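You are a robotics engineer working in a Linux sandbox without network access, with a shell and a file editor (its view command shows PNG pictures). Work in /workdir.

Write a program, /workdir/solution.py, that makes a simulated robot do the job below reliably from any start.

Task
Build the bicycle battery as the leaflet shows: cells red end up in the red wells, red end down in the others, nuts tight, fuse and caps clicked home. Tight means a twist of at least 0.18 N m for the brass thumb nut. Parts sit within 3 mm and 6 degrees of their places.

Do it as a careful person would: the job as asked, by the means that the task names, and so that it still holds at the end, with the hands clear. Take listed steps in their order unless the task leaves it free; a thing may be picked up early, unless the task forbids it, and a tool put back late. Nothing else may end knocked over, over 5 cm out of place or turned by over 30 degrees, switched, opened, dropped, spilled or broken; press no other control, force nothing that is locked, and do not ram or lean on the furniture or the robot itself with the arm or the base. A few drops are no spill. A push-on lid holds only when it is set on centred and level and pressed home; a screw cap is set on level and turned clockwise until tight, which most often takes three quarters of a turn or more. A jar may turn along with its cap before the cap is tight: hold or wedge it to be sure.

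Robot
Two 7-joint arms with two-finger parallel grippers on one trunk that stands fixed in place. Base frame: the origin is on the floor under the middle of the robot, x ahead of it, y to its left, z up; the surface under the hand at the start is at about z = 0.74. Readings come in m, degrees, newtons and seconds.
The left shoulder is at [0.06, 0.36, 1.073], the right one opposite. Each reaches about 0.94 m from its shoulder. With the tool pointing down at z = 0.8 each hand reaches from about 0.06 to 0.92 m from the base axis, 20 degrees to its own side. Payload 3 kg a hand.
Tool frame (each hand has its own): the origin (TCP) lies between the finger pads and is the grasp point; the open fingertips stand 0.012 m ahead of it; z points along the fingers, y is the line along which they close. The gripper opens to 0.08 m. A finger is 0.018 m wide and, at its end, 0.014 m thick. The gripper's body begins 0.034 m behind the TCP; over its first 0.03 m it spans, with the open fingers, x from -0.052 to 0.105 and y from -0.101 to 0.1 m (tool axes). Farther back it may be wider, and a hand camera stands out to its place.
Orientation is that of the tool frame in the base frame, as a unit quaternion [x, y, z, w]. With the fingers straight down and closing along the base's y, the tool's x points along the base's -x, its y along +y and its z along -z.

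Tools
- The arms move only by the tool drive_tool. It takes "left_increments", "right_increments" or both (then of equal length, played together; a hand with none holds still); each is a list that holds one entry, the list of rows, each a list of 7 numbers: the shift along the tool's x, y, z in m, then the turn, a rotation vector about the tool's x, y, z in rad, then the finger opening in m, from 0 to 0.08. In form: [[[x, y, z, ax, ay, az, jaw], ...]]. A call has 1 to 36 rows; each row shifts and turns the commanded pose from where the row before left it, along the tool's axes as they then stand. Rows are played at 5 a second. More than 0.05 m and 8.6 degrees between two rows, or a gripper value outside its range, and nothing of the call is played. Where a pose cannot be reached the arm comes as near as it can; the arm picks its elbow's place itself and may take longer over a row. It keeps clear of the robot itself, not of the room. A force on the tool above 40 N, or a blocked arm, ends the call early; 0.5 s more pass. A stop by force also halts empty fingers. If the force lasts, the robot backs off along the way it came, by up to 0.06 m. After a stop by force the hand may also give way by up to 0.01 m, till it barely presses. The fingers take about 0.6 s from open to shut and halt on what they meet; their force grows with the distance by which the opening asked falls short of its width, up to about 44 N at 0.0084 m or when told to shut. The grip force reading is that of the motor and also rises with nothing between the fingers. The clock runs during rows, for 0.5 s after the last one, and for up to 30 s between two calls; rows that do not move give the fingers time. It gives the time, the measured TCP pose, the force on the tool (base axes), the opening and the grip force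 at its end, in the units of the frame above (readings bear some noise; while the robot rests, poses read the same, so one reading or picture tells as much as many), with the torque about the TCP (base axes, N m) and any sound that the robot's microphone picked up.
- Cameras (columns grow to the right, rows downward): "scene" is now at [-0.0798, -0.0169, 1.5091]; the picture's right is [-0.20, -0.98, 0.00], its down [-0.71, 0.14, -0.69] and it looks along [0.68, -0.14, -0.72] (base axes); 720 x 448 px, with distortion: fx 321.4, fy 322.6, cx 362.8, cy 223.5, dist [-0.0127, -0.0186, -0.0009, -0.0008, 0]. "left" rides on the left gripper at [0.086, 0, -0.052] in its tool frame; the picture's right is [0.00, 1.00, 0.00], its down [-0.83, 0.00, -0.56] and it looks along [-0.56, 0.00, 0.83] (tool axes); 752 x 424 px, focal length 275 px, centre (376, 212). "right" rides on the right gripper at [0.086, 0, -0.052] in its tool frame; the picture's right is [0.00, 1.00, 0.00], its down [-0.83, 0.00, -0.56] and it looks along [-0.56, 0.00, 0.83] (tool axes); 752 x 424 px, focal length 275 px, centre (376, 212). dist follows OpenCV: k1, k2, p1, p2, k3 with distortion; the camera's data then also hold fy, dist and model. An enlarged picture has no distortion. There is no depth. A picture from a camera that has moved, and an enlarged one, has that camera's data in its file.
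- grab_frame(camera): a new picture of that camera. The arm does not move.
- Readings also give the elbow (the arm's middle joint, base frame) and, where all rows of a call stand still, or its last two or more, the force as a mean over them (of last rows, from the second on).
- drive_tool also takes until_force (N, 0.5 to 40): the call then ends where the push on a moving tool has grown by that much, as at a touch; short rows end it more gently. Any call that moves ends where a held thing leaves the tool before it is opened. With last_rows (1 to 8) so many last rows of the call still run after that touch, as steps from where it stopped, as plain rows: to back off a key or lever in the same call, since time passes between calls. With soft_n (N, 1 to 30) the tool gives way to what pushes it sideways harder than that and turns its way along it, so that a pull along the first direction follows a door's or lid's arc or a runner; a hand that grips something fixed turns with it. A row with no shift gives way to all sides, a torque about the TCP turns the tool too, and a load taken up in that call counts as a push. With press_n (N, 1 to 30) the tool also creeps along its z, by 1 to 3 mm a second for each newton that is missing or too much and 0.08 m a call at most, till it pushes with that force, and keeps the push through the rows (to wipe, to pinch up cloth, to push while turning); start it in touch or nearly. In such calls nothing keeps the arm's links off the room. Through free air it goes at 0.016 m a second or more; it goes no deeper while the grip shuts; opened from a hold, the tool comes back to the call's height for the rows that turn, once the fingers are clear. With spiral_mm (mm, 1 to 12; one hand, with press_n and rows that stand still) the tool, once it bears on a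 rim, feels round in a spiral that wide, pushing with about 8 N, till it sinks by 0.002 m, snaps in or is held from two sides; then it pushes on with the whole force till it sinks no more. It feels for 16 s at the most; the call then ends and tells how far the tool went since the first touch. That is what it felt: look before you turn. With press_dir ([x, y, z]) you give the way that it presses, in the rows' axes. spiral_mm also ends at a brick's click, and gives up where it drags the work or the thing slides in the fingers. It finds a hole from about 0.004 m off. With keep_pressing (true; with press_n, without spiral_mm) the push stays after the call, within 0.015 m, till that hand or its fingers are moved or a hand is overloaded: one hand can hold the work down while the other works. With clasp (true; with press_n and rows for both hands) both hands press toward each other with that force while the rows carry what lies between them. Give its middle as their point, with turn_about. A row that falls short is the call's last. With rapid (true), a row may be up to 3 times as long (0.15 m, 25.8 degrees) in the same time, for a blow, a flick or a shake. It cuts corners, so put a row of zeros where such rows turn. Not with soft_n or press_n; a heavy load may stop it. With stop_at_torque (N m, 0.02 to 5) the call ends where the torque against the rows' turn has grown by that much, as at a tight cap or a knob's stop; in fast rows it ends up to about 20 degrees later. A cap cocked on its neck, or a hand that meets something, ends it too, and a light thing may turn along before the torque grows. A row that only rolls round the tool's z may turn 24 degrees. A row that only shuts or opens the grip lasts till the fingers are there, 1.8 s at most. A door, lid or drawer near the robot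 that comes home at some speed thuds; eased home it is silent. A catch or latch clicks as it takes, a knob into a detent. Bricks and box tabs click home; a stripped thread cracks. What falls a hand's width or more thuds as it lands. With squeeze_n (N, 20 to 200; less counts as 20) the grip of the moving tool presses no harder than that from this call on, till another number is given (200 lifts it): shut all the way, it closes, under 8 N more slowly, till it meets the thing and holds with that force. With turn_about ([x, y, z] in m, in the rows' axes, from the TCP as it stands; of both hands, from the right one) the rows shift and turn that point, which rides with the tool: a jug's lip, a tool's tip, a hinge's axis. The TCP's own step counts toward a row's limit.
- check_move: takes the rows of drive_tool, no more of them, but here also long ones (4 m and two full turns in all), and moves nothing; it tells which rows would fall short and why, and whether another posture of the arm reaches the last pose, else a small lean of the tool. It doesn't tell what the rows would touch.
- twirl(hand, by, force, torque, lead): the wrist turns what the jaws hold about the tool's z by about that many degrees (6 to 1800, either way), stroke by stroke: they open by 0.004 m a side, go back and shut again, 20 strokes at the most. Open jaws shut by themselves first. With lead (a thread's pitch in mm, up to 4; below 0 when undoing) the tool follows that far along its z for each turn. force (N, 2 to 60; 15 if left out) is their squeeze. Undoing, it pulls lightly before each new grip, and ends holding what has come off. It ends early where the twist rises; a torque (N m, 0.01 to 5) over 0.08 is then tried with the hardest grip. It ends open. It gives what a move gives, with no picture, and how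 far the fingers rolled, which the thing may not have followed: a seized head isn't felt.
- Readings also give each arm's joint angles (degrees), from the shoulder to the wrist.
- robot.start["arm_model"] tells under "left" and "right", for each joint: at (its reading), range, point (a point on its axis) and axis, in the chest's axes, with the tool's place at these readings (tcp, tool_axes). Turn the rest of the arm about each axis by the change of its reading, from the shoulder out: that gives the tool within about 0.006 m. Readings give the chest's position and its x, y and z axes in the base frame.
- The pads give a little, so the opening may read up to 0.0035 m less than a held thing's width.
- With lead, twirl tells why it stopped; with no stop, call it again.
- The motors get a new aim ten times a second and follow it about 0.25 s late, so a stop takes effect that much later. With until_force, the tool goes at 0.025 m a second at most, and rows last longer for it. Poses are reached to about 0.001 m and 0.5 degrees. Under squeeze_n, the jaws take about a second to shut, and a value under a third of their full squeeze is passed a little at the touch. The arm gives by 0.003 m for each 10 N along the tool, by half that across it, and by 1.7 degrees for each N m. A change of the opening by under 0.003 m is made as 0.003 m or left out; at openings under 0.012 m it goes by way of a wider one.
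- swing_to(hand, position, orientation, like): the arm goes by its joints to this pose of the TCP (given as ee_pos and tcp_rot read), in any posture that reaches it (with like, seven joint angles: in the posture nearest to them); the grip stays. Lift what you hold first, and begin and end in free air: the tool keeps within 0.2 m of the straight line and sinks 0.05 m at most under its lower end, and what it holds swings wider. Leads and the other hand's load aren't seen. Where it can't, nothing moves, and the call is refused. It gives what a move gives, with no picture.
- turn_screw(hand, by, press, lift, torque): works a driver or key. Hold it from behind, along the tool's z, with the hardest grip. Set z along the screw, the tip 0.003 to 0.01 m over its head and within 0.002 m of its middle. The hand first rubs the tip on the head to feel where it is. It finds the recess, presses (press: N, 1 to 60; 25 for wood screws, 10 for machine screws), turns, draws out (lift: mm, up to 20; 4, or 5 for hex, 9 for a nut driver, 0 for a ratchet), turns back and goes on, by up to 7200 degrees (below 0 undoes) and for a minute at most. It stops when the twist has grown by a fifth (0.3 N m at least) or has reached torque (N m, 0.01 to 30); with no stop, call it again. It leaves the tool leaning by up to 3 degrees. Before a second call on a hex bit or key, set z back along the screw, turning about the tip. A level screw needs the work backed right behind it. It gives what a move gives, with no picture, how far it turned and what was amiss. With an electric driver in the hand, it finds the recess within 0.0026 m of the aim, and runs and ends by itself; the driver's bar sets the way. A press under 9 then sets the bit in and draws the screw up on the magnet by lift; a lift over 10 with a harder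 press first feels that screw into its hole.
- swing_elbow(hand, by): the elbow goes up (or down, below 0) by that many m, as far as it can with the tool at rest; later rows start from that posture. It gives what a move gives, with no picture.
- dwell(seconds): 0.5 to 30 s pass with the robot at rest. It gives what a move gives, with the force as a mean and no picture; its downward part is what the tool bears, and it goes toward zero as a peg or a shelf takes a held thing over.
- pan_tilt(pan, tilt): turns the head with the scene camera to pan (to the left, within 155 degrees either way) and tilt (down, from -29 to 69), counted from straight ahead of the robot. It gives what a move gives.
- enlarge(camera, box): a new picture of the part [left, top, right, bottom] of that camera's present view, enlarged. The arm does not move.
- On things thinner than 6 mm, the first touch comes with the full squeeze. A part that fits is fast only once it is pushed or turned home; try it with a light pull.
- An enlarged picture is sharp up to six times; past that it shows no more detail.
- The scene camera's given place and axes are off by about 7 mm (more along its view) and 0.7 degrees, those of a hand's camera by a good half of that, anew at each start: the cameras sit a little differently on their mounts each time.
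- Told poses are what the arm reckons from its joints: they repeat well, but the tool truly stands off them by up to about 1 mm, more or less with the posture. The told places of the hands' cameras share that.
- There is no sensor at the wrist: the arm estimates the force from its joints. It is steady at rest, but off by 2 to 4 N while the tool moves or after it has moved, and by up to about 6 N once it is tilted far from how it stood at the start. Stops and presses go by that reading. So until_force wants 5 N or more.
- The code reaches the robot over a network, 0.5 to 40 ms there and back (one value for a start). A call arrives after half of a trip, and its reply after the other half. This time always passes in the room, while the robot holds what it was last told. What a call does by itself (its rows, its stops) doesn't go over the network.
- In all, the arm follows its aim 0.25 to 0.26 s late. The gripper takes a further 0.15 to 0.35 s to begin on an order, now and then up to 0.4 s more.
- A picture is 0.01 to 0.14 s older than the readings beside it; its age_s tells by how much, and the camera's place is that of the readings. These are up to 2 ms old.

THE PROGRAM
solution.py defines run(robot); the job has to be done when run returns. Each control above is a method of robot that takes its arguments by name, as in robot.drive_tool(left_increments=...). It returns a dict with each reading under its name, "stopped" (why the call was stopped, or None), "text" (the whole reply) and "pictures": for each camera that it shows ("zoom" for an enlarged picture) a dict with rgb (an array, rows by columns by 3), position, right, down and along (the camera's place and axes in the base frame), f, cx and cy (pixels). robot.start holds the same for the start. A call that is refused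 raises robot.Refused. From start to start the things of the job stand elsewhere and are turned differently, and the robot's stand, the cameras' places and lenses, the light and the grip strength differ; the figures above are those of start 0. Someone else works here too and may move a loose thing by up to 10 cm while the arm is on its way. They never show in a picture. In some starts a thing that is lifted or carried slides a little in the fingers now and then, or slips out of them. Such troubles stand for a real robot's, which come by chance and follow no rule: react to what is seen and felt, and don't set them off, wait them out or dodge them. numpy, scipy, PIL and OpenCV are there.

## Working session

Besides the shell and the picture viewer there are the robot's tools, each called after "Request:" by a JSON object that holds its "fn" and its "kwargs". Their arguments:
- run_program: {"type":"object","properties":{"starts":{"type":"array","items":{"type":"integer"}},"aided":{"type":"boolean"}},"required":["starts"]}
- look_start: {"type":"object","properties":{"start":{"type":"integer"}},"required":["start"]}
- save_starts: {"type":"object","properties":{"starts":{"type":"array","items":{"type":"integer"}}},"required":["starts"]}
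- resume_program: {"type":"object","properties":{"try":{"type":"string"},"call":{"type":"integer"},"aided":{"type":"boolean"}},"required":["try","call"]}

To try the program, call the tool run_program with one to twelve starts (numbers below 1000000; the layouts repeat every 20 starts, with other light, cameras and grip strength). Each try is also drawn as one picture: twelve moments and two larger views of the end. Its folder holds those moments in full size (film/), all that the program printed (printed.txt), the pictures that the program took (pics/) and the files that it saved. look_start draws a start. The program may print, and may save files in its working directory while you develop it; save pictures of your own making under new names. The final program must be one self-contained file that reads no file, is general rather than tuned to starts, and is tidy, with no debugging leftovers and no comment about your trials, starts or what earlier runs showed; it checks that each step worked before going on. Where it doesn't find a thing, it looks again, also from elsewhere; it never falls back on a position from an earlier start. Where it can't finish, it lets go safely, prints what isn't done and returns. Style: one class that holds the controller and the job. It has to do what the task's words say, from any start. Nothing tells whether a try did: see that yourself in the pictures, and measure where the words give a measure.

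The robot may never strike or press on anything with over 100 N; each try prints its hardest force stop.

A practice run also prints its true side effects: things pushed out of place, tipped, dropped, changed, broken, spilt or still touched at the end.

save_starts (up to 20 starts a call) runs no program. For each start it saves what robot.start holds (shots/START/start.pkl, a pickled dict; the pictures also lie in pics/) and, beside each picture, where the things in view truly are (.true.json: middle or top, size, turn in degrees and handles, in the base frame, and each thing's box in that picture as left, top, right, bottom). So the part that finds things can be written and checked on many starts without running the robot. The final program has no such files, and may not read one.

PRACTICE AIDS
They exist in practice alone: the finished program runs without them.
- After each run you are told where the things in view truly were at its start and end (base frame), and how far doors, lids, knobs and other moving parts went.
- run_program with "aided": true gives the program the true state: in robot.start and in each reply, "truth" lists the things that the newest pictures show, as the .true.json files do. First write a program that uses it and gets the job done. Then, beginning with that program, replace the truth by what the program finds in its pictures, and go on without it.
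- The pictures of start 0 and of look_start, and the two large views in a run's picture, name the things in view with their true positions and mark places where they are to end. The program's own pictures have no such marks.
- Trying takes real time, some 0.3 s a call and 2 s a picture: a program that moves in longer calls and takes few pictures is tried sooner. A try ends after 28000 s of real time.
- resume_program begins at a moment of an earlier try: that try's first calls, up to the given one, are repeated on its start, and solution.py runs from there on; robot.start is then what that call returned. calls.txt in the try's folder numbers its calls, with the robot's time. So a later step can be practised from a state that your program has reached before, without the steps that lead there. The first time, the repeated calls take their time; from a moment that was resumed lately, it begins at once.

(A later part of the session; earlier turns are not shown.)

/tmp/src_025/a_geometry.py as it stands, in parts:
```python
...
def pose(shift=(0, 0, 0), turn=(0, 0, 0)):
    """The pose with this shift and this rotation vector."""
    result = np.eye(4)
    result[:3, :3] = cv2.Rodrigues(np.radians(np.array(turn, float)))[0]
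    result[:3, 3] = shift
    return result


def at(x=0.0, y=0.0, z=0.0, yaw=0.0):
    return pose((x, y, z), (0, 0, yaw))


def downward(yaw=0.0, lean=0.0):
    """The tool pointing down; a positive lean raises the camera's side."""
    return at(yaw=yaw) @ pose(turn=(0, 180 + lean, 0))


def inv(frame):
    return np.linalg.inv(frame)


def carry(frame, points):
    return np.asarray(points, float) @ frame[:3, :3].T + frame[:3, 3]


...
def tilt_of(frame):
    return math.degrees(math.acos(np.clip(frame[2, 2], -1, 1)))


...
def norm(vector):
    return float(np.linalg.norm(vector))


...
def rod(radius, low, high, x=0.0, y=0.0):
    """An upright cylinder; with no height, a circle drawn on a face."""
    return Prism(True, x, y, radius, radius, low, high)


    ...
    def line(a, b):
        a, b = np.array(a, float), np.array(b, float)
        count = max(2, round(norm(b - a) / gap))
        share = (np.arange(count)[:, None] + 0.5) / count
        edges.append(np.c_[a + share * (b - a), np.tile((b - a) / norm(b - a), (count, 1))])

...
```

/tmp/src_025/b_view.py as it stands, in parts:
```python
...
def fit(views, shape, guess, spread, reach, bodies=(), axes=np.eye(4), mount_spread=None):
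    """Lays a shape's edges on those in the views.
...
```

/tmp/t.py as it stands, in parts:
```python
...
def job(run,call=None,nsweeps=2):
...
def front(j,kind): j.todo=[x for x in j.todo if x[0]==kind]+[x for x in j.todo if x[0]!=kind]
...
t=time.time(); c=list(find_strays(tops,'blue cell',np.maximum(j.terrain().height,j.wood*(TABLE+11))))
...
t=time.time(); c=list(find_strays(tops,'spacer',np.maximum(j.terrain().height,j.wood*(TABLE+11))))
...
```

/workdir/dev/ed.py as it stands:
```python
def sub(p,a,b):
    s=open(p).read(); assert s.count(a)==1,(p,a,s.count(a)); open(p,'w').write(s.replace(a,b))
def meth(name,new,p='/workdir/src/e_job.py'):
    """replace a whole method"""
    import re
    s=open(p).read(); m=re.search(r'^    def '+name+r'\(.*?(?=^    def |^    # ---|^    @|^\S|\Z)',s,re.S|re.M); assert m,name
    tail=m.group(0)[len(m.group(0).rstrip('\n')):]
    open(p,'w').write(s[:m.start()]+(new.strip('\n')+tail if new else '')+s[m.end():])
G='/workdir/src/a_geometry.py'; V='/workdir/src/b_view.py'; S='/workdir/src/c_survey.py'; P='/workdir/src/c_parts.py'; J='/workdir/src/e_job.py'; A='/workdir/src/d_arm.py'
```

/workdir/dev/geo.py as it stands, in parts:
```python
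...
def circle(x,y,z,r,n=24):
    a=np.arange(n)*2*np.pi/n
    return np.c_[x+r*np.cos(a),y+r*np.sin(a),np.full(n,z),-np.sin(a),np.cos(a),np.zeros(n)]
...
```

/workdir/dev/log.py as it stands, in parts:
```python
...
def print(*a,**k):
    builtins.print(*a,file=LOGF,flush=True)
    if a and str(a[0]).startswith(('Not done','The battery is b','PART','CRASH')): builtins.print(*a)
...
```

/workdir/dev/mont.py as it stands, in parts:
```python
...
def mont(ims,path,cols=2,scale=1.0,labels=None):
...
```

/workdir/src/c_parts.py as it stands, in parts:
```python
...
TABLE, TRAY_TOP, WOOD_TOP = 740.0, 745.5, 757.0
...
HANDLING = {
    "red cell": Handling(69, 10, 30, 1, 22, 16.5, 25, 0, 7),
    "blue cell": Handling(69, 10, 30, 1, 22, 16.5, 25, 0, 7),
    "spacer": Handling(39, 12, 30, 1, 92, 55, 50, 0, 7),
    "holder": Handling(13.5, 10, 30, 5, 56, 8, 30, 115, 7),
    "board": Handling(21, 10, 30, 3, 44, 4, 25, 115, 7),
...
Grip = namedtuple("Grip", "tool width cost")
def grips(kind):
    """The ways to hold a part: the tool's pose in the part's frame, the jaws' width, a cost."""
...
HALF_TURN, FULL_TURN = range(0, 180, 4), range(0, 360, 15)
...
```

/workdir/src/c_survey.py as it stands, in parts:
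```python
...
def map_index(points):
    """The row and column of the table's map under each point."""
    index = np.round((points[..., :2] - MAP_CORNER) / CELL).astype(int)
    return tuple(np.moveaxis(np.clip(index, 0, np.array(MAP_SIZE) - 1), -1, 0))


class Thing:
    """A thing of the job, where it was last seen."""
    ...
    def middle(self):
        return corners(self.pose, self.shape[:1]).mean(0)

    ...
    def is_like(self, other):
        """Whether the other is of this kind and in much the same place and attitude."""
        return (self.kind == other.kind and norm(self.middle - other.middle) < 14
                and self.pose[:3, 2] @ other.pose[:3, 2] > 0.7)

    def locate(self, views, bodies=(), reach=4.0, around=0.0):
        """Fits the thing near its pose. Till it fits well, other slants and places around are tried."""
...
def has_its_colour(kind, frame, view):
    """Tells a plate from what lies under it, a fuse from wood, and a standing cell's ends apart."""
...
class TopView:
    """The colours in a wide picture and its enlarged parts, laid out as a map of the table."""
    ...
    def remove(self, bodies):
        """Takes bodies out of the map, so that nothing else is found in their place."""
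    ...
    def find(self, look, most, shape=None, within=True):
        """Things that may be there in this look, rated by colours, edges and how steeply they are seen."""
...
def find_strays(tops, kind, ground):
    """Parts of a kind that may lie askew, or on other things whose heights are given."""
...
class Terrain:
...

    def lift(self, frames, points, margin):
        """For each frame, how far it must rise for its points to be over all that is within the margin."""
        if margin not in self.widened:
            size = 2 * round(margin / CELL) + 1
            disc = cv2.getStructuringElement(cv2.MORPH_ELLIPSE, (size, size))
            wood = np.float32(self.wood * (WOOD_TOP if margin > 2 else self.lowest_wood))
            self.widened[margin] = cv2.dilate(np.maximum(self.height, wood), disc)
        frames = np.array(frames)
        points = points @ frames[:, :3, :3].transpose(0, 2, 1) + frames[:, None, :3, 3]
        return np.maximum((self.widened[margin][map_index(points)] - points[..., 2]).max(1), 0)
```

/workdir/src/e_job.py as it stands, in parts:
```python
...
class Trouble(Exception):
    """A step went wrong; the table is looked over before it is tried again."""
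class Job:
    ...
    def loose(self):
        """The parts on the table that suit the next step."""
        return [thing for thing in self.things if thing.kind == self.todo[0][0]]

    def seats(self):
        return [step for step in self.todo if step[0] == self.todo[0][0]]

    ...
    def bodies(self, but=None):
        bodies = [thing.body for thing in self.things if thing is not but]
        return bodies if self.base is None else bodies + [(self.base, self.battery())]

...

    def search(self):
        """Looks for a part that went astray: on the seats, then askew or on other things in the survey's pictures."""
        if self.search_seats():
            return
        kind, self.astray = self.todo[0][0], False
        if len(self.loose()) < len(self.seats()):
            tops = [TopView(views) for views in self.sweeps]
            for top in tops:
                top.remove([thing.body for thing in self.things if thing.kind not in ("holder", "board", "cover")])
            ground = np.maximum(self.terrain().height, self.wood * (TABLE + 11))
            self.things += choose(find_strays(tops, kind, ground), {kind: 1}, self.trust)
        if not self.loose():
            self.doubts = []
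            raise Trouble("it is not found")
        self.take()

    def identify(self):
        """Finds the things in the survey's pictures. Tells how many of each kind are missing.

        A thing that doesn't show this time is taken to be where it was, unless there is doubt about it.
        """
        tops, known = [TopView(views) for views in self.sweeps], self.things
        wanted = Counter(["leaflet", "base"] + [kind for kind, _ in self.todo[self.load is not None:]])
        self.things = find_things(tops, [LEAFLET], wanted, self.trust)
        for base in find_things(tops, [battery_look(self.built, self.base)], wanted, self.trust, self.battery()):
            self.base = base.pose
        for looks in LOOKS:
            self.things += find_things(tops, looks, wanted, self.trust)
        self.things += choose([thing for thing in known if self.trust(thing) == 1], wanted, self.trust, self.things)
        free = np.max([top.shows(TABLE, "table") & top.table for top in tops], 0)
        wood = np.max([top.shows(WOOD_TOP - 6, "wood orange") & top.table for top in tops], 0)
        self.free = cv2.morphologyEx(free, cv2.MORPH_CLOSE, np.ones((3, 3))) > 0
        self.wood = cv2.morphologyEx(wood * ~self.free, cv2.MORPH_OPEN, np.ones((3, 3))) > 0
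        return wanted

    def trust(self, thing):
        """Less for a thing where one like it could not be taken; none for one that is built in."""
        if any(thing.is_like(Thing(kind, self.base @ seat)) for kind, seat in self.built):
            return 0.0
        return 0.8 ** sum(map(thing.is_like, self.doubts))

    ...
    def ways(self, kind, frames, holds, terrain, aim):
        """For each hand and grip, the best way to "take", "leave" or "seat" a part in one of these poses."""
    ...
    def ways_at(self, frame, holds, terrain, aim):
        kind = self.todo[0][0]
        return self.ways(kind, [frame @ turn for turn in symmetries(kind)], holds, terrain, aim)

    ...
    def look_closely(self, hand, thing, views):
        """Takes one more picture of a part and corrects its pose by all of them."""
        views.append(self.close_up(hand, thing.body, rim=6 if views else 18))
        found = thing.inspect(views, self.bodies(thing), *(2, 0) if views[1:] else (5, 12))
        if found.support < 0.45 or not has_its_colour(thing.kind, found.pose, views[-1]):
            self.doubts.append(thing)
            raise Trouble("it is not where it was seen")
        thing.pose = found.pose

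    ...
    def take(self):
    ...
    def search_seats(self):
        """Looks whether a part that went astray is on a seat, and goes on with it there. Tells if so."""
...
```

```bash
cd /workdir && cat >> dev/oj.py <<'E'
def tmap(j,c,r=200,marks=()):
    T=j.terrain(); h=np.maximum(T.height,j.wood*WOOD_TOP)-TABLE
    im=cv2.applyColorMap(np.uint8(np.clip(np.sqrt(np.maximum(h,0))*20,0,255)),cv2.COLORMAP_TURBO)[...,::-1].copy(); im[(h<=0)&~j.free]=90
    for m in marks: i,k=map_index(np.array(m,float)); cv2.circle(im,(int(k),int(i)),2,(255,255,255),-1)
    i,k=map_index(np.array(c,float)); n=r//2; im=np.pad(im,((n,n),(n,n),(0,0)))[i:i+2*n,k:k+2*n][::-1,::-1]
    return cv2.resize(im,(380,380),interpolation=cv2.INTER_NEAREST)
E
cp dev/oj.py /tmp/t.py && cat >> /tmp/t.py <<'E'
ims=[]
def dbg(self,thing):
    front(self,thing.kind); ims.append(tmap(self,thing.middle,200,[thing.middle]))
    kind, shell, terrain = thing.kind, thing.shell, self.terrain(thing)
    low, core = shell[:, 2].min(), shell + (thing.middle - shell) * (0.4, 0.4, 0)
    tips = [Grip(downward(yaw, lean) @ at(z=-12), -HANDLING[kind].play, 0) for yaw in range(0, 360, 30) for lean in (0, 25, -25, 45, -45)]
    out=[]
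    for yaw in FULL_TURN:
        ahead = at(*thing.middle[:2], low + min(np.ptp(shell[:, 2]) / 3, 7), yaw)
        shifts = [at(*ahead[:2, 0] * far) for far in range(10, 141, 10)]
        open_way = np.cumprod(terrain.lift(shifts, core, 0) < 4).sum()
        if open_way<4: continue
        behind = ahead @ at(carry(inv(ahead), shell)[:, 0].min() - 18)
        pushes = self.ways(kind, [behind], tips, terrain, "take")
        out.append(f"{yaw}:o{open_way},p{len(pushes)},t{[len(self.ways_at(shifts[c-1] @ thing.pose, grips(kind), terrain, 'take')) for c in range(4,open_way+1,5)]}")
    print(thing.middle.round(),' '.join(out))
for run,c in (('025_start83',267),('025_start88',351),('025_start86',415)):
    j=job(run,c); j.identify(); print(run)
    for th in j.things:
        if 'cell' in th.kind and tilt_of(th.pose)>40: dbg(j,th)
mont(ims,'/workdir/v/a.png',cols=3,scale=1)
E
python3 /tmp/t.py
```

```text
025_start83
[633. 180. 751.] 0:o4,p8,t[0] 15:o13,p8,t[0, 0] 30:o14,p8,t[0, 1, 2] 45:o14,p5,t[1, 1, 2] 60:o14,p7,t[2, 3, 3] 75:o14,p4,t[0, 0, 2] 90:o8,p4,t[2] 105:o4,p2,t[0] 195:o14,p0,t[0, 2, 4] 210:o14,p1,t[0, 2, 0] 225:o14,p3,t[0, 0, 3] 240:o12,p2,t[0, 2] 255:o10,p3,t[2, 0] 270:o10,p4,t[2, 0] 285:o9,p0,t[0, 0] 300:o6,p0,t[0] 315:o5,p0,t[0] 330:o4,p0,t[0] 345:o4,p0,t[0]
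[840. 285. 750.] 0:o4,p3,t[0] 15:o14,p1,t[0, 0, 0] 30:o14,p0,t[0, 0, 0] 45:o14,p0,t[0, 0, 1] 60:o14,p0,t[0, 1, 2] 75:o14,p0,t[0, 2, 2] 90:o14,p0,t[0, 3, 4] 105:o14,p0,t[0, 3, 4] 120:o14,p0,t[0, 4, 4] 135:o14,p0,t[0, 5, 6] 150:o14,p0,t[1, 5, 6] 165:o14,p0,t[1, 3, 5] 180:o14,p0,t[1, 3, 3]
025_start88
[659. 104. 750.] 45:o5,p1,t[1] 60:o4,p0,t[0] 135:o4,p0,t[0] 150:o5,p0,t[4] 165:o11,p0,t[2, 4] 180:o5,p0,t[2] 195:o5,p0,t[4] 210:o14,p0,t[0, 0, 2] 225:o5,p0,t[0] 240:o5,p0,t[0]
[695.  44. 751.] 135:o4,p0,t[0] 150:o4,p0,t[0] 240:o14,p0,t[2, 0, 7] 255:o14,p0,t[2, 3, 4] 270:o14,p0,t[0, 4, 7]
025_start86
[520.  46. 751.] 0:o14,p71,t[2, 2, 2] 15:o4,p4,t[3] 30:o4,p0,t[0] 45:o14,p8,t[4, 4, 8] 60:o13,p26,t[4, 9] 75:o14,p23,t[4, 9, 4] 90:o14,p24,t[8, 10, 6] 105:o14,p11,t[7, 9, 9] 120:o14,p4,t[7, 11, 11] 135:o4,p7,t[5] 150:o4,p3,t[4] 165:o8,p8,t[7] 180:o14,p13,t[3, 5, 9] 195:o6,p0,t[3] 210:o7,p7,t[3] 240:o4,p37,t[2] 255:o14,p35,t[3, 4, 10] 270:o14,p42,t[2, 0, 7] 285:o14,p59,t[0, 0, 4] 300:o6,p63,t[0] 315:o5,p61,t[0] 330:o6,p10,t[2] 345:o14,p27,t[2, 0, 0]
[798.  15. 751.] 30:o4,p0,t[0] 45:o5,p0,t[0] 60:o9,p0,t[1, 0] 75:o14,p0,t[0, 2, 2] 90:o14,p0,t[0, 2, 2] 105:o14,p0,t[0, 2, 0] 120:o13,p0,t[0, 6] 135:o14,p0,t[0, 1, 3] 150:o14,p0,t[0, 2, 1] 165:o14,p0,t[0, 1, 1] 180:o14,p0,t[0, 1, 1] 195:o7,p0,t[0] 210:o4,p0,t[0] 225:o5,p0,t[0] 240:o9,p5,t[0, 0] 255:o14,p10,t[0, 0, 0] 270:o14,p6,t[0, 0, 0] 285:o7,p10,t[0] 300:o4,p6,t[0]
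```

View /workdir/v/a.png

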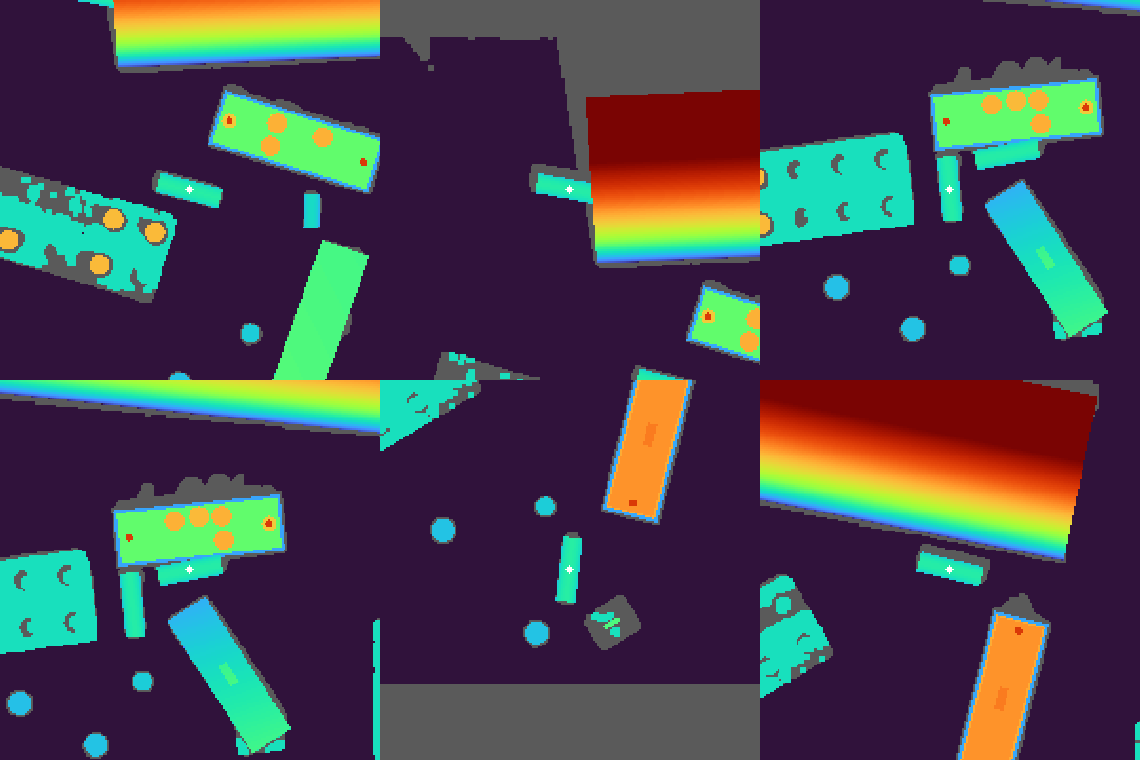

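```bash
cd /workdir && cat > /tmp/e.py <<'E'
exec(open('/workdir/dev/ed.py').read())
sub(J,'"wood orange") & top.table','"brass orange") & top.table')
sub(S,'''        """Whether the other is of this kind and in much the same place and attitude."""
        return (self.kind == other.kind and norm(self.middle - other.middle) < 14
                and self.pose[:3, 2] @ other.pose[:3, 2] > 0.7)
''','''        """Whether the other is the same sort of part, in much the same place, along the same line."""
        return (self.kind.split()[-1] == other.kind.split()[-1] and norm(self.middle - other.middle) < 14
                and abs(self.pose[:3, 2] @ other.pose[:3, 2]) > 0.7)
''')
meth('search','''
    def search(self):
        """Looks for a part that went astray: on the seats, then askew or on other things."""
        if self.search_seats():
            return
        self.astray = False
        if len(self.loose()) < len(self.seats()):
            self.search_strays()
        if not self.loose():
            self.doubts = []
            raise Trouble("it is not found")
        self.take()

    def search_strays(self):
        """Goes through the survey's pictures again, with the small things that are known taken out."""
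        tops, terrain = [TopView(views) for views in self.sweeps], self.terrain()
        known = self.things + [Thing(kind, self.base @ seat, shape=[rod(10.5, 64, 70)] if "cell" in kind else None)
                               for kind, seat in self.built]
        for top in tops:
            top.remove([thing.body for thing in known if thing.kind not in ("holder", "board", "cover")])
        strays = find_strays(tops, self.todo[0][0], np.maximum(terrain.height, self.wood * (TABLE + 11)))
        self.things += choose(filter(terrain.bears, strays), {self.todo[0][0]: 1}, self.trust)
''')
open(S,'a').write('') 
sub(S,'''    def lift(self, frames, points, margin):''','''    def bears(self, thing):
        """Whether a thing could rest here: its middle is not inside anything, and it doesn't float."""
        return (self.height[map_index(thing.middle)] < thing.middle[2] + 3
                and self.lift([at(z=-10)], thing.shell, 5)[0] > 0)

    def lift(self, frames, points, margin):''')
sub(J,'''        if found.support < 0.45 or not has_its_colour(thing.kind, found.pose, views[-1]):
''','''        if (found.support < 0.45 or not has_its_colour(thing.kind, found.pose, views[-1])
                or self.trust(Thing(thing.kind, found.pose)) == 0):
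''')
E
python3 /tmp/e.py; ./mk; cp dev/oj.py /tmp/t.py && cat >> /tmp/t.py <<'E'
_c=choose
def choose(seen,w,trust,o=()):
    seen=list(seen)
    if isinstance(w,dict) and len(w)==1: print([(round(x.quality*trust(x),2),x.middle.round().tolist(),round(tilt_of(x.pose))) for x in sorted(seen,key=lambda x:-x.quality*trust(x))[:5]])
    return _c(seen,w,trust,o)
for run,c,n,k in (('025_start92',173,2,'blue cell'),('025_start92',186,4,'blue cell'),('025_start88',351,2,'spacer'),('025_start88',390,8,'spacer'),('025_start86',558,2,'fuse')):
    j=job(run,c,n); j.things=[]; j.identify(); front(j,k); j.things=[t for t in j.things if t.kind!=k or t.quality>.6 and k!='fuse']; j.search_strays()
E
python3 /tmp/t.py
```

```text
[(0.67, [618.0, -124.0, 776.0], 162), (0.67, [607.0, -136.0, 837.0], 165), (0.65, [562.0, -181.0, 791.0], 174), (0.62, [616.0, -126.0, 788.0], 163), (0.62, [614.0, -129.0, 799.0], 163)]
[(0.83, [564.0, -178.0, 797.0], 178), (0.74, [564.0, -177.0, 782.0], 178), (0.72, [568.0, -129.0, 785.0], 6), (0.69, [568.0, -130.0, 794.0], 6), (0.67, [618.0, -124.0, 776.0], 162)]
[(0.6, [710.0, 103.0, 778.0], 82), (0.56, [638.0, 359.0, 748.0], 101), (0.56, [632.0, 352.0, 776.0], 104), (0.52, [736.0, 70.0, 818.0], 91), (0.5, [628.0, 341.0, 807.0], 110)]
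[(0.6, [710.0, 103.0, 778.0], 82), (0.58, [637.0, 365.0, 745.0], 108), (0.58, [639.0, 355.0, 750.0], 83), (0.56, [638.0, 359.0, 748.0], 101), (0.56, [635.0, 356.0, 762.0], 90)]
[(0.88, [479.0, 9.0, 750.0], 88), (0.86, [480.0, 4.0, 762.0], 88), (0.82, [469.0, 5.0, 761.0], 24), (0.8, [465.0, 2.0, 762.0], 7), (0.73, [480.0, 1.0, 747.0], 95)]
```

```bash
cd /workdir && cp dev/oj.py /tmp/t.py && cat >> /tmp/t.py <<'E'
_c=choose
def choose(seen,w,trust,o=()):
    seen=list(seen)
    if type(w) is dict:
        out=[]; t=time.time()
        for x in sorted(seen,key=lambda x:-x.quality*trust(x))[:20]:
            vs=[v for s in j.sweeps for v in s[1:]]
            f=x.locate(vs,j.bodies(),4); y=Thing(x.kind,f.pose)
            per=[round(fit(s[1:],x.shape,f.pose,[.3]*6,1,j.bodies()).support,2) for s in j.sweeps]
            out.append((round(f.support,2),round(x.quality,2),y.middle.round().tolist(),round(tilt_of(y.pose)),per,trust(y)))
        print(time.time()-t); [print('   ',o_) for o_ in sorted(out,reverse=True)[:5]]
    return _c(seen,w,trust,o)
for run,c,n,k in (('025_start92',173,2,'blue cell'),('025_start92',186,4,'blue cell'),('025_start88',351,2,'spacer'),('025_start88',390,8,'spacer'),('025_start86',558,2,'fuse')):
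    j=job(run,c,n); j.things=[]; j.identify(); front(j,k); j.things=[t for t in j.things if t.kind!=k or t.quality>.6 and k!='fuse']; j.search_strays()
E
python3 /tmp/t.py
```

```text
11.6665940284729
    (0.71, 0.54, [575.0, -123.0, 799.0], 21, [0.67, 0.74], 1.0)
    (0.68, 0.54, [568.0, -135.0, 776.0], 108, [0.65, 0.71], 1.0)
    (0.63, 0.59, [579.0, -129.0, 793.0], 162, [0.54, 0.71], 1.0)
    (0.62, 0.57, [571.0, -126.0, 779.0], 6, [0.3, 0.88], 1.0)
    (0.62, 0.52, [585.0, -128.0, 794.0], 153, [0.39, 0.82], 1.0)
24.65126085281372
    (0.78, 0.59, [574.0, -129.0, 802.0], 13, [0.83, 0.59, 0.74, 0.76], 1.0)
    (0.69, 0.69, [574.0, -131.0, 802.0], 12, [0.89, 0.57, 0.68, 0.74], 1.0)
    (0.56, 0.63, [565.0, -155.0, 780.0], 176, [0.36, 0.53, 0.81, 0.29], 0.0)
    (0.54, 0.59, [579.0, -119.0, 794.0], 169, [0.38, 0.73, 0.62, 0.45], 1.0)
    (0.54, 0.57, [570.0, -128.0, 784.0], 6, [0.34, 0.78, 0.63, 0.35], 1.0)
7.142780065536499
    (0.96, 0.56, [632.0, 352.0, 773.0], 103, [0.97, 0.0], 1.0)
    (0.85, 0.56, [637.0, 358.0, 751.0], 102, [0.97, 0.5], 1.0)
    (0.84, 0.5, [731.0, 66.0, 829.0], 66, [0.85, 0.75], 1.0)
    (0.82, 0.5, [630.0, 343.0, 802.0], 110, [0.79, 0.0], 1.0)
    (0.81, 0.48, [623.0, 338.0, 814.0], 78, [0.84, 0.0], 1.0)
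35.23343205451965
    (0.8, 0.58, [635.0, 356.0, 760.0], 109, [0.92, 0.5, 0.56, 0.85, 0.71, 0.0, 0.0, 0.76], 1.0)
    (0.8, 0.47, [632.0, 353.0, 770.0], 98, [0.97, 0.89, 0.0, 0.73, 0.55, 0.0, 0.0, 0.79], 1.0)
    (0.79, 0.56, [632.0, 353.0, 771.0], 99, [0.97, 0.0, 0.0, 0.77, 0.48, 0.0, 0.0, 0.85], 1.0)
    (0.73, 0.56, [634.0, 355.0, 765.0], 99, [0.97, 0.9, 0.6, 0.73, 0.5, 0.0, 0.0, 0.74], 1.0)
    (0.71, 0.56, [636.0, 358.0, 754.0], 102, [1.0, 0.25, 0.56, 0.78, 0.7, 0.0, 0.0, 0.61], 1.0)
12.960047245025635
    (0.94, 0.73, [481.0, 4.0, 754.0], 93, [0.94, 0.94], 1.0)
    (0.94, 0.64, [481.0, 4.0, 754.0], 93, [0.94, 0.94], 1.0)
    (0.85, 0.72, [480.0, 6.0, 758.0], 100, [0.77, 1.0], 1.0)
    (0.82, 0.86, [480.0, 5.0, 759.0], 92, [0.71, 1.0], 1.0)
    (0.8, 0.88, [479.0, 9.0, 751.0], 91, [0.66, 1.0], 1.0)
```

```bash
cd /workdir && cat > /tmp/e.py <<'E'
exec(open('/workdir/dev/ed.py').read())
sub(J,'''        self.things += choose(filter(terrain.bears, strays), {self.todo[0][0]: 1}, self.trust)
''','''        strays = sorted(filter(terrain.bears, strays), key=lambda thing: -thing.quality * self.trust(thing))[:24]
        for thing in strays:
            found = thing.locate([view for views in self.sweeps for view in views[1:]], self.bodies())
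            thing.pose, thing.quality = found.pose, found.support
        self.things += choose(filter(terrain.bears, strays), {self.todo[0][0]: 1}, self.trust)
''')
sub(J,'"""Goes through the survey\'s pictures again, with the small things that are known taken out."""',
 '"""Goes through the survey\'s pictures again, less the known small things. All views must agree on a find."""')
E
python3 /tmp/e.py; awk 'length>120' src/*.py; ./mk dev/log.py
```

```text
(no output)
```

Request:
{"fn": "run_program", "kwargs": {"starts": [103,104,105,106,107,108,109,110]}}

```text
start 103: the program ran to its end; ended at 2033 s after 1443 calls; force stops 0; side effects: none; picture: runs/026_start103/film.png
truly, at the start (base frame, m): battery base middle [0.684, 0.066, 0.801], turned -107.0 degrees; lithium cell middle [0.554, 0.273, 0.78], turned -107.0 degrees; lithium cell middle [0.595, 0.405, 0.78], turned -107.0 degrees; lithium cell middle [0.616, 0.302, 0.78], turned -107.0 degrees; lithium cell middle [0.582, 0.361, 0.78], turned -107.0 degrees; lithium cell middle [0.602, 0.259, 0.78], turned -107.0 degrees; lithium cell middle [0.643, 0.39, 0.78], turned -107.0 degrees; lithium cell middle [0.568, 0.317, 0.78], turned -107.0 degrees; lithium cell middle [0.589, 0.215, 0.78], turned -107.0 degrees; lithium cell middle [0.629, 0.346, 0.78], turned -107.0 degrees; lithium cell middle [0.541, 0.229, 0.78], turned -107.0 degrees; cell holder middle [0.494, 0.04, 0.761], turned -18.0 degrees; contact board middle [0.511, -0.2, 0.765], turned -90.0 degrees; battery cover middle [0.663, -0.176, 0.797], turned 101.0 degrees; spacer tube middle [0.414, 0.131, 0.758], turned 0.0 degrees; spacer tube middle [0.494, 0.489, 0.758], turned 111.0 degrees
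truly, at the end (base frame, m): battery base middle [0.665, 0.051, 0.801], turned -95.0 degrees; battery cover middle [0.666, 0.05, 0.805], turned 85.0 degrees; brass thumb nut middle [0.658, -0.023, 0.861], turned 123.0 degrees; brass thumb nut middle [0.672, 0.125, 0.861], turned -64.0 degrees; socket cap middle [0.667, 0.071, 0.862], turned 63.0 degrees; socket cap middle [0.664, 0.03, 0.862], turned 53.0 degrees
The battery is built.

start 104: the program ran to its end; ended at 1060 s after 654 calls; force stops 0; side effects: none; picture: runs/026_start104/film.png
truly, at the start (base frame, m): battery base middle [0.637, -0.082, 0.801], turned -135.0 degrees; lithium cell middle [0.621, 0.172, 0.78], turned -86.0 degrees; lithium cell middle [0.612, 0.31, 0.78], turned -86.0 degrees; lithium cell middle [0.668, 0.221, 0.78], turned -86.0 degrees; lithium cell middle [0.615, 0.264, 0.78], turned -86.0 degrees; lithium cell middle [0.671, 0.175, 0.78], turned -86.0 degrees; lithium cell middle [0.662, 0.313, 0.78], turned -86.0 degrees; lithium cell middle [0.618, 0.218, 0.78], turned -86.0 degrees; lithium cell middle [0.674, 0.129, 0.78], turned -86.0 degrees; lithium cell middle [0.665, 0.267, 0.78], turned -86.0 degrees; lithium cell middle [0.624, 0.126, 0.78], turned -86.0 degrees; cell holder middle [0.449, -0.385, 0.751], turned -94.0 degrees; contact board middle [0.584, -0.346, 0.765], turned -92.0 degrees; battery cover middle [0.823, -0.314, 0.797], turned 4.0 degrees; spacer tube middle [0.699, 0.066, 0.758], turned 92.0 degrees; spacer tube middle [0.549, 0.163, 0.758], turned -39.0 degrees
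truly, at the end (base frame, m): battery base middle [0.639, -0.082, 0.801], turned -137.0 degrees; battery cover middle [0.639, -0.082, 0.805], turned 43.0 degrees; brass thumb nut middle [0.584, -0.132, 0.861], turned -164.0 degrees; brass thumb nut middle [0.693, -0.032, 0.861], turned 83.0 degrees; socket cap middle [0.624, -0.096, 0.862], turned -173.0 degrees; socket cap middle [0.655, -0.067, 0.862], turned -19.0 degrees
The battery is built.

start 105: the program ran to its end; ended at 1010 s after 633 calls; force stops 1, the hardest at 43 N; side effects: none; picture: runs/026_start105/film.png
truly, at the start (base frame, m): 
truly, at the end (base frame, m): battery base middle [0.663, -0.099, 0.801], turned -177.0 degrees; lithium cell middle [0.613, -0.09, 0.783], turned 16.0 degrees; lithium cell middle [0.662, -0.087, 0.783], turned -45.0 degrees; lithium cell middle [0.638, -0.088, 0.783], turned -105.0 degrees; lithium cell middle [0.688, -0.085, 0.783], turned -105.0 degrees; lithium cell middle [0.712, -0.083, 0.783], turned -91.0 degrees; cell holder middle [0.663, -0.099, 0.812], turned -177.0 degrees; contact board middle [0.663, -0.099, 0.826], turned 3.0 degrees; battery cover middle [0.663, -0.099, 0.805], turned -177.0 degrees; blade fuse middle [0.664, -0.099, 0.837], turned 3.0 degrees; brass thumb nut middle [0.589, -0.103, 0.861], turned -11.0 degrees; brass thumb nut middle [0.737, -0.094, 0.861], turned -1.0 degrees; socket cap middle [0.684, -0.097, 0.862], turned -58.0 degrees; socket cap middle [0.642, -0.1, 0.862], turned 140.0 degrees
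The battery is built.

start 106: the program ran to its end; ended at 653 s after 429 calls; force stops 0; side effects: bp fuse on the floor; picture: runs/026_start106/film.png
truly, at the start (base frame, m): battery base middle [0.662, -0.037, 0.801], turned -14.0 degrees; lithium cell middle [0.694, 0.206, 0.78], turned -59.0 degrees; lithium cell middle [0.624, 0.325, 0.78], turned -59.0 degrees; lithium cell middle [0.714, 0.271, 0.78], turned -59.0 degrees; lithium cell middle [0.647, 0.285, 0.78], turned -59.0 degrees; lithium cell middle [0.737, 0.232, 0.78], turned -59.0 degrees; lithium cell middle [0.667, 0.35, 0.78], turned -59.0 degrees; lithium cell middle [0.671, 0.245, 0.78], turned -59.0 degrees; lithium cell middle [0.761, 0.192, 0.78], turned -59.0 degrees; lithium cell middle [0.69, 0.311, 0.78], turned -59.0 degrees; lithium cell middle [0.718, 0.166, 0.78], turned -59.0 degrees; cell holder middle [0.428, -0.134, 0.746], turned -90.0 degrees; contact board middle [0.487, -0.329, 0.762], turned 180.0 degrees; battery cover middle [0.842, -0.257, 0.797], turned -176.0 degrees; spacer tube middle [0.437, 0.406, 0.758], turned -101.0 degrees; spacer tube middle [0.524, 0.103, 0.758], turned 85.0 degrees
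truly, at the end (base frame, m): battery base middle [0.662, -0.037, 0.801], turned -14.0 degrees; cell holder middle [0.662, -0.037, 0.812], turned -14.0 degrees; contact board middle [0.662, -0.037, 0.826], turned 166.0 degrees; battery cover middle [0.842, -0.257, 0.797], turned -176.0 degrees; spacer tube middle [0.591, -0.02, 0.788], turned 40.0 degrees; brass thumb nut middle [0.561, 0.18, 0.746], turned -71.0 degrees; brass thumb nut middle [0.454, 0.081, 0.746], turned 101.0 degrees; socket cap middle [0.587, 0.073, 0.747], turned 56.0 degrees; socket cap middle [0.446, -0.267, 0.747], turned -65.0 degrees
Not done: 1 x fuse, 1 x cover, 2 x nut, 2 x cap

start 107: the program ran to its end; ended at 1331 s after 866 calls; force stops 0; side effects: none; picture: runs/026_start107/film.png
truly, at the start (base frame, m): battery base middle [0.536, -0.008, 0.801], turned -173.0 degrees; lithium cell middle [0.462, 0.162, 0.78], turned -90.0 degrees; lithium cell middle [0.461, 0.3, 0.78], turned -90.0 degrees; lithium cell middle [0.512, 0.208, 0.78], turned -90.0 degrees; lithium cell middle [0.462, 0.254, 0.78], turned -90.0 degrees; lithium cell middle [0.512, 0.162, 0.78], turned -90.0 degrees; lithium cell middle [0.511, 0.3, 0.78], turned -90.0 degrees; lithium cell middle [0.462, 0.208, 0.78], turned -90.0 degrees; lithium cell middle [0.512, 0.116, 0.78], turned -90.0 degrees; lithium cell middle [0.512, 0.254, 0.78], turned -90.0 degrees; lithium cell middle [0.462, 0.116, 0.78], turned -90.0 degrees; cell holder middle [0.346, -0.287, 0.763], turned 63.0 degrees; contact board middle [0.44, -0.416, 0.754], turned 66.0 degrees; battery cover middle [0.565, -0.208, 0.797], turned -89.0 degrees; spacer tube middle [0.349, 0.183, 0.758], turned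 -27.0 degrees; spacer tube middle [0.633, 0.276, 0.758], turned 62.0 degrees
truly, at the end (base frame, m): battery base middle [0.54, -0.01, 0.801], turned -177.0 degrees; battery cover middle [0.54, -0.011, 0.805], turned 3.0 degrees; brass thumb nut middle [0.614, -0.007, 0.861], turned -76.0 degrees; brass thumb nut middle [0.466, -0.014, 0.861], turned -66.0 degrees; socket cap middle [0.519, -0.012, 0.862], turned 26.0 degrees; socket cap middle [0.561, -0.01, 0.862], turned 49.0 degrees
The battery is built.

start 108: the program ran to its end; ended at 2767 s after 2127 calls; force stops 0; side effects: none; picture: runs/026_start108/film.png
truly, at the start (base frame, m): battery base middle [0.739, 0.034, 0.801], turned -84.0 degrees; lithium cell middle [0.633, 0.21, 0.78], turned -82.0 degrees; lithium cell middle [0.615, 0.347, 0.78], turned -82.0 degrees; lithium cell middle [0.677, 0.262, 0.78], turned -82.0 degrees; lithium cell middle [0.621, 0.301, 0.78], turned -82.0 degrees; lithium cell middle [0.683, 0.217, 0.78], turned -82.0 degrees; lithium cell middle [0.664, 0.354, 0.78], turned -82.0 degrees; lithium cell middle [0.627, 0.256, 0.78], turned -82.0 degrees; lithium cell middle [0.689, 0.171, 0.78], turned -82.0 degrees; lithium cell middle [0.67, 0.308, 0.78], turned -82.0 degrees; lithium cell middle [0.64, 0.164, 0.78], turned -82.0 degrees; cell holder middle [0.529, -0.25, 0.763], turned -90.0 degrees; contact board middle [0.591, 0.003, 0.758], turned -148.0 degrees; battery cover middle [0.84, -0.32, 0.797], turned -4.0 degrees; spacer tube middle [0.613, 0.454, 0.758], turned 97.0 degrees; spacer tube middle [0.445, -0.029, 0.758], turned 87.0 degrees
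truly, at the end (base frame, m): battery base middle [0.724, 0.034, 0.801], turned -80.0 degrees; battery cover middle [0.724, 0.033, 0.805], turned 100.0 degrees; brass thumb nut middle [0.711, 0.107, 0.863], turned -127.0 degrees; brass thumb nut middle [0.738, -0.039, 0.861], turned -66.0 degrees; socket cap middle [0.58, 0.093, 0.747], turned -174.0 degrees; socket cap middle [0.431, -0.142, 0.747], turned -80.0 degrees
Not done: 1 x nut, 2 x cap

start 109: the program ran to its end; ended at 1018 s after 632 calls; force stops 0; side effects: none; picture: runs/026_start109/film.png
truly, at the start (base frame, m): battery base middle [0.634, -0.063, 0.801], turned 87.0 degrees; lithium cell middle [0.522, 0.281, 0.78], turned -100.0 degrees; lithium cell middle [0.546, 0.417, 0.78], turned -100.0 degrees; lithium cell middle [0.579, 0.318, 0.78], turned -100.0 degrees; lithium cell middle [0.538, 0.372, 0.78], turned -100.0 degrees; lithium cell middle [0.571, 0.273, 0.78], turned -100.0 degrees; lithium cell middle [0.595, 0.409, 0.78], turned -100.0 degrees; lithium cell middle [0.53, 0.327, 0.78], turned -100.0 degrees; lithium cell middle [0.563, 0.227, 0.78], turned -100.0 degrees; lithium cell middle [0.587, 0.363, 0.78], turned -100.0 degrees; lithium cell middle [0.514, 0.236, 0.78], turned -100.0 degrees; cell holder middle [0.42, 0.023, 0.758], turned 89.0 degrees; contact board middle [0.549, -0.319, 0.758], turned 84.0 degrees; battery cover middle [0.738, -0.253, 0.797], turned -8.0 degrees; spacer tube middle [0.54, 0.028, 0.758], turned -81.0 degrees; spacer tube middle [0.538, 0.113, 0.758], turned -135.0 degrees
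truly, at the end (base frame, m): battery base middle [0.633, -0.06, 0.801], turned 89.0 degrees; cell holder middle [0.633, -0.059, 0.812], turned 88.0 degrees; contact board middle [0.633, -0.059, 0.826], turned 88.0 degrees; battery cover middle [0.633, -0.059, 0.805], turned 88.0 degrees; blade fuse middle [0.633, -0.059, 0.837], turned 88.0 degrees; brass thumb nut middle [0.632, -0.134, 0.861], turned 73.0 degrees; brass thumb nut middle [0.635, 0.014, 0.861], turned 13.0 degrees; socket cap middle [0.632, -0.08, 0.862], turned 144.0 degrees; socket cap middle [0.634, -0.038, 0.862], turned -54.0 degrees
The battery is built.

start 110: the program ran to its end; ended at 1194 s after 728 calls; force stops 0; side effects: none; picture: runs/026_start110/film.png
truly, at the start (base frame, m): battery base middle [0.56, -0.004, 0.801], turned 100.0 degrees; lithium cell middle [0.504, 0.228, 0.78], turned -95.0 degrees; lithium cell middle [0.517, 0.365, 0.78], turned -95.0 degrees; lithium cell middle [0.558, 0.269, 0.78], turned -95.0 degrees; lithium cell middle [0.513, 0.319, 0.78], turned -95.0 degrees; lithium cell middle [0.554, 0.223, 0.78], turned -95.0 degrees; lithium cell middle [0.567, 0.36, 0.78], turned -95.0 degrees; lithium cell middle [0.508, 0.273, 0.78], turned -95.0 degrees; lithium cell middle [0.55, 0.177, 0.78], turned -95.0 degrees; lithium cell middle [0.563, 0.314, 0.78], turned -95.0 degrees; lithium cell middle [0.5, 0.182, 0.78], turned -95.0 degrees; cell holder middle [0.465, -0.367, 0.762], turned -112.0 degrees; contact board middle [0.666, -0.001, 0.748], turned -96.0 degrees; battery cover middle [0.759, -0.254, 0.797], turned -105.0 degrees; spacer tube middle [0.436, 0.379, 0.758], turned 128.0 degrees; spacer tube middle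 [0.368, 0.304, 0.758], turned -18.0 degrees
truly, at the end (base frame, m): battery base middle [0.554, -0.009, 0.801], turned 96.0 degrees; battery cover middle [0.553, -0.009, 0.805], turned -84.0 degrees; brass thumb nut middle [0.546, 0.065, 0.861], turned -120.0 degrees; brass thumb nut middle [0.561, -0.082, 0.861], turned -18.0 degrees; socket cap middle [0.551, 0.012, 0.862], turned 98.0 degrees; socket cap middle [0.555, -0.03, 0.862], turned 131.0 degrees
The battery is built.
```

```bash
cd /workdir; for s in 103 104 105 106 107 108 109 110; do echo == $s; grep -n "^[a-z ]*: \|SET DOWN\|NUDGE\|STRAYS\|END\|REFUSED" runs/026_start$s/log.txt | cut -c1-110 | tr '\n' ';' | cut -c1-1500; echo; done
```

```text
== 103
347:fuse: the left arm didn't get there;352:fuse: the left arm didn't get there;358:fuse: the left arm didn't get there;365:fuse: the left arm didn't get there;370:fuse: the left arm didn't get there;376:fuse: the left arm didn't get there;712:nut: it doesn't get tight;888:nut: it doesn't get tight;1063:nut: it doesn't get tight;1162:[2033s c1443] END real 3059s cpu 344s;

== 104
375:[562s c356] SET DOWN fuse;595:cap: it is not where it was seen;620:[1060s c654] END real 1498s cpu 100s;

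== 105
724:[1010s c633] END real 1435s cpu 80s;

== 106
111:red cell: it slipped out of the fingers;360:[605s c392] SET DOWN fuse;361:fuse: there is no place for it;365:[619s c403] SET DOWN fuse;366:fuse: there is no place for it;369:[626s c411] SET DOWN fuse;370:fuse: there is no place for it;373:[633s c419] SET DOWN fuse;374:fuse: there is no place for it;377:[641s c427] SET DOWN fuse;378:fuse: there is no place for it;379:[641s c427] SET DOWN fuse;383:[653s c429] END real 765s cpu 117s;

== 107
57:red cell: it slipped out of the fingers;416:[655s c408] SET DOWN fuse;633:nut: it doesn't get tight;836:[1331s c866] END real 1854s cpu 122s;

== 108
238:blue cell: it slipped out of the fingers;253:blue cell: it slipped out of the fingers;1129:[556s c333] STRAYS [(0.72, [683.0, 163.0, 783.0], 22)];1208:board: it slipped out of the fingers;1240:[828s c491] SET DOWN fuse;1541:nut: it doesn't get tight;1712:nut: it doesn't get tight;1881:nut: it doesn't get tight;2050:nut: it doesn't get tight;2219:nut: it doesn't get tight;2388:nut: it doesn't get tight;2557:nut: it doesn't get tight;2726:nut: it doesn't get tight;2729:[2767s c2127] END real 3967s cpu 437s;

== 109
316:[562s c356] SET DOWN fuse;542:[1018s c632] END real 1471s cpu 83s;

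== 110
257:spacer: it doesn't go down;391:board: the jaws didn't take it;421:[690s c428] SET DOWN fuse;792:nut: the battery is not where it was seen;898:[1194s c728] END real 1610s cpu 166s;
```

```bash
cd /workdir && dev/br 026_start106 | tail -12 | cut -c1-400; grep -n -A12 "GRASP fuse" runs/026_start106/log.txt | cut -c1-330 | head -60
```

```text
[626s c411] SET DOWN fuse
fuse: there is no place for it
[633s c419] identify 3s missing {} base (array([662.34, -39.47]), -14.1)
[633s c419] SET DOWN fuse
fuse: there is no place for it
[641s c427] identify 3s missing {} base (array([661.82, -39.76]), -14.0)
[641s c427] SET DOWN fuse
fuse: there is no place for it
[641s c427] SET DOWN fuse
     ['heard: thud'] ['heard: thud']
Not done: 1 x fuse, 1 x cover, 2 x nut, 2 x cap
[653s c429] END real 765s cpu 117s
341:[598s c386] GRASP fuse right at [463.3    1.06 759.88] tilt 1 slant 24 grip [ 0.    0.   23.25] q [ 35.  34.  11. 120. -47.  43. -37.]
342-      play c387 grasp right ok=True {'squeeze_n': 40} z=772.4 err=[0.  0.  0.1] rot=[ 0.26  0.05 -0.47] F=[-1.1, 1.9, 2.2] T=[-0.12, -0.06, -0.06] jaw=4.3/35N None
343-      fit#210 grasp v159 s=0.22 n=9 d=[-0.16  0.25  0.01] r=[-0.   -0.    0.15]
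344-      fit#211 grasp v159 s=0.27 n=11 d=[-0.38  0.54  0.02] r=[ 0.02  0.01 -0.94]
345-      fit#212 grasp v159 s=0.45 n=22 d=[0.27 0.48 0.  ] r=[-0.    0.01 -1.14]
346-[601s c389] INSERT fuse [0. 0.] cost 2.4 lift 0.0 slant 24 held [-3.35 -0.47  4.33]
347-      fit#213 measure_load v160 s=0.14 n=14 d=[0.   0.06 0.01] r=[-0.06 -0.02  0.  ]
348-      fit#214 measure_load v160 s=0.23 n=13 d=[0.97 0.2  0.26] r=[-0.22  0.45 -0.01]
349-      fit#215 measure_load v160 s=0.14 n=36 d=[-0.54 -0.22 -0.19] r=[-0.29  0.73  0.05]
350-      fit#216 measure_load v160 s=0.31 n=13 d=[0.54 0.17 0.35] r=[-0.22  0.37 -0.03]
351-      fit#217 measure_load v160 s=0.27 n=37 d=[ 1.73  0.19 -0.02] r=[-0.13  0.56  0.07]
352-      fit#218 measure_load v160 s=0.50 n=10 d=[-0.51  0.1   0.54] r=[-0.26  0.33 -0.07]
353-      fit#219 measure_load v160 s=0.19 n=47 d=[-3.37 -0.92 -1.29] r=[ 0.97 -1.69  0.09]
```

```bash
cd /workdir && ls -ld --time-style=full-iso runs/02[3-6]*/log.pkl | awk '{print $7,$9}'; for d in runs/026*; do echo $d $(ls -l --time-style=full-iso $d/pics | sed -n '2p;$p' | awk '{print $7}' | cut -c1-8) $(ls $d/pics | wc -l); done; uptime; df -h . | tail -1
```

```text
01:12:42.935140732 runs/023_start71/log.pkl
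01:09:24.277043741 runs/023_start73/log.pkl
01:23:09.107163618 runs/023_start74/log.pkl
01:20:18.767157393 runs/023_start78/log.pkl
01:32:51.059184888 runs/024_start63/log.pkl
01:35:25.059190517 runs/024_start66/log.pkl
01:33:03.467185342 runs/024_start70/log.pkl
02:34:53.883320955 runs/025_start83/log.pkl
02:42:32.875337730 runs/025_start86/log.pkl
02:53:35.155361936 runs/025_start88/log.pkl
02:42:07.395336799 runs/025_start92/log.pkl
04:37:13.047589195 runs/026_start103/log.pkl
04:10:55.399531533 runs/026_start104/log.pkl
04:10:09.671529862 runs/026_start105/log.pkl
03:58:59.147505355 runs/026_start106/log.pkl
04:16:50.039544495 runs/026_start107/log.pkl
04:52:20.895622376 runs/026_start108/log.pkl
04:10:27.671530520 runs/026_start109/log.pkl
04:12:48.503535667 runs/026_start110/log.pkl
runs/026_start103 00:00:00 00:00:00 1130
runs/026_start104 00:00:00 00:00:00 466
runs/026_start105 00:00:00 00:00:00 434
runs/026_start106 00:00:00 00:00:00 390
runs/026_start107 00:00:00 00:00:00 578
runs/026_start108 00:00:00 00:00:00 1300
runs/026_start109 00:00:00 00:00:00 428
runs/026_start110 00:00:00 00:00:00 568
 09:02:27 up 16:02,  0 users,  load average: 0.00, 0.00, 0.00
/dev/vda        252G  6.1G   76G   8% /
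```

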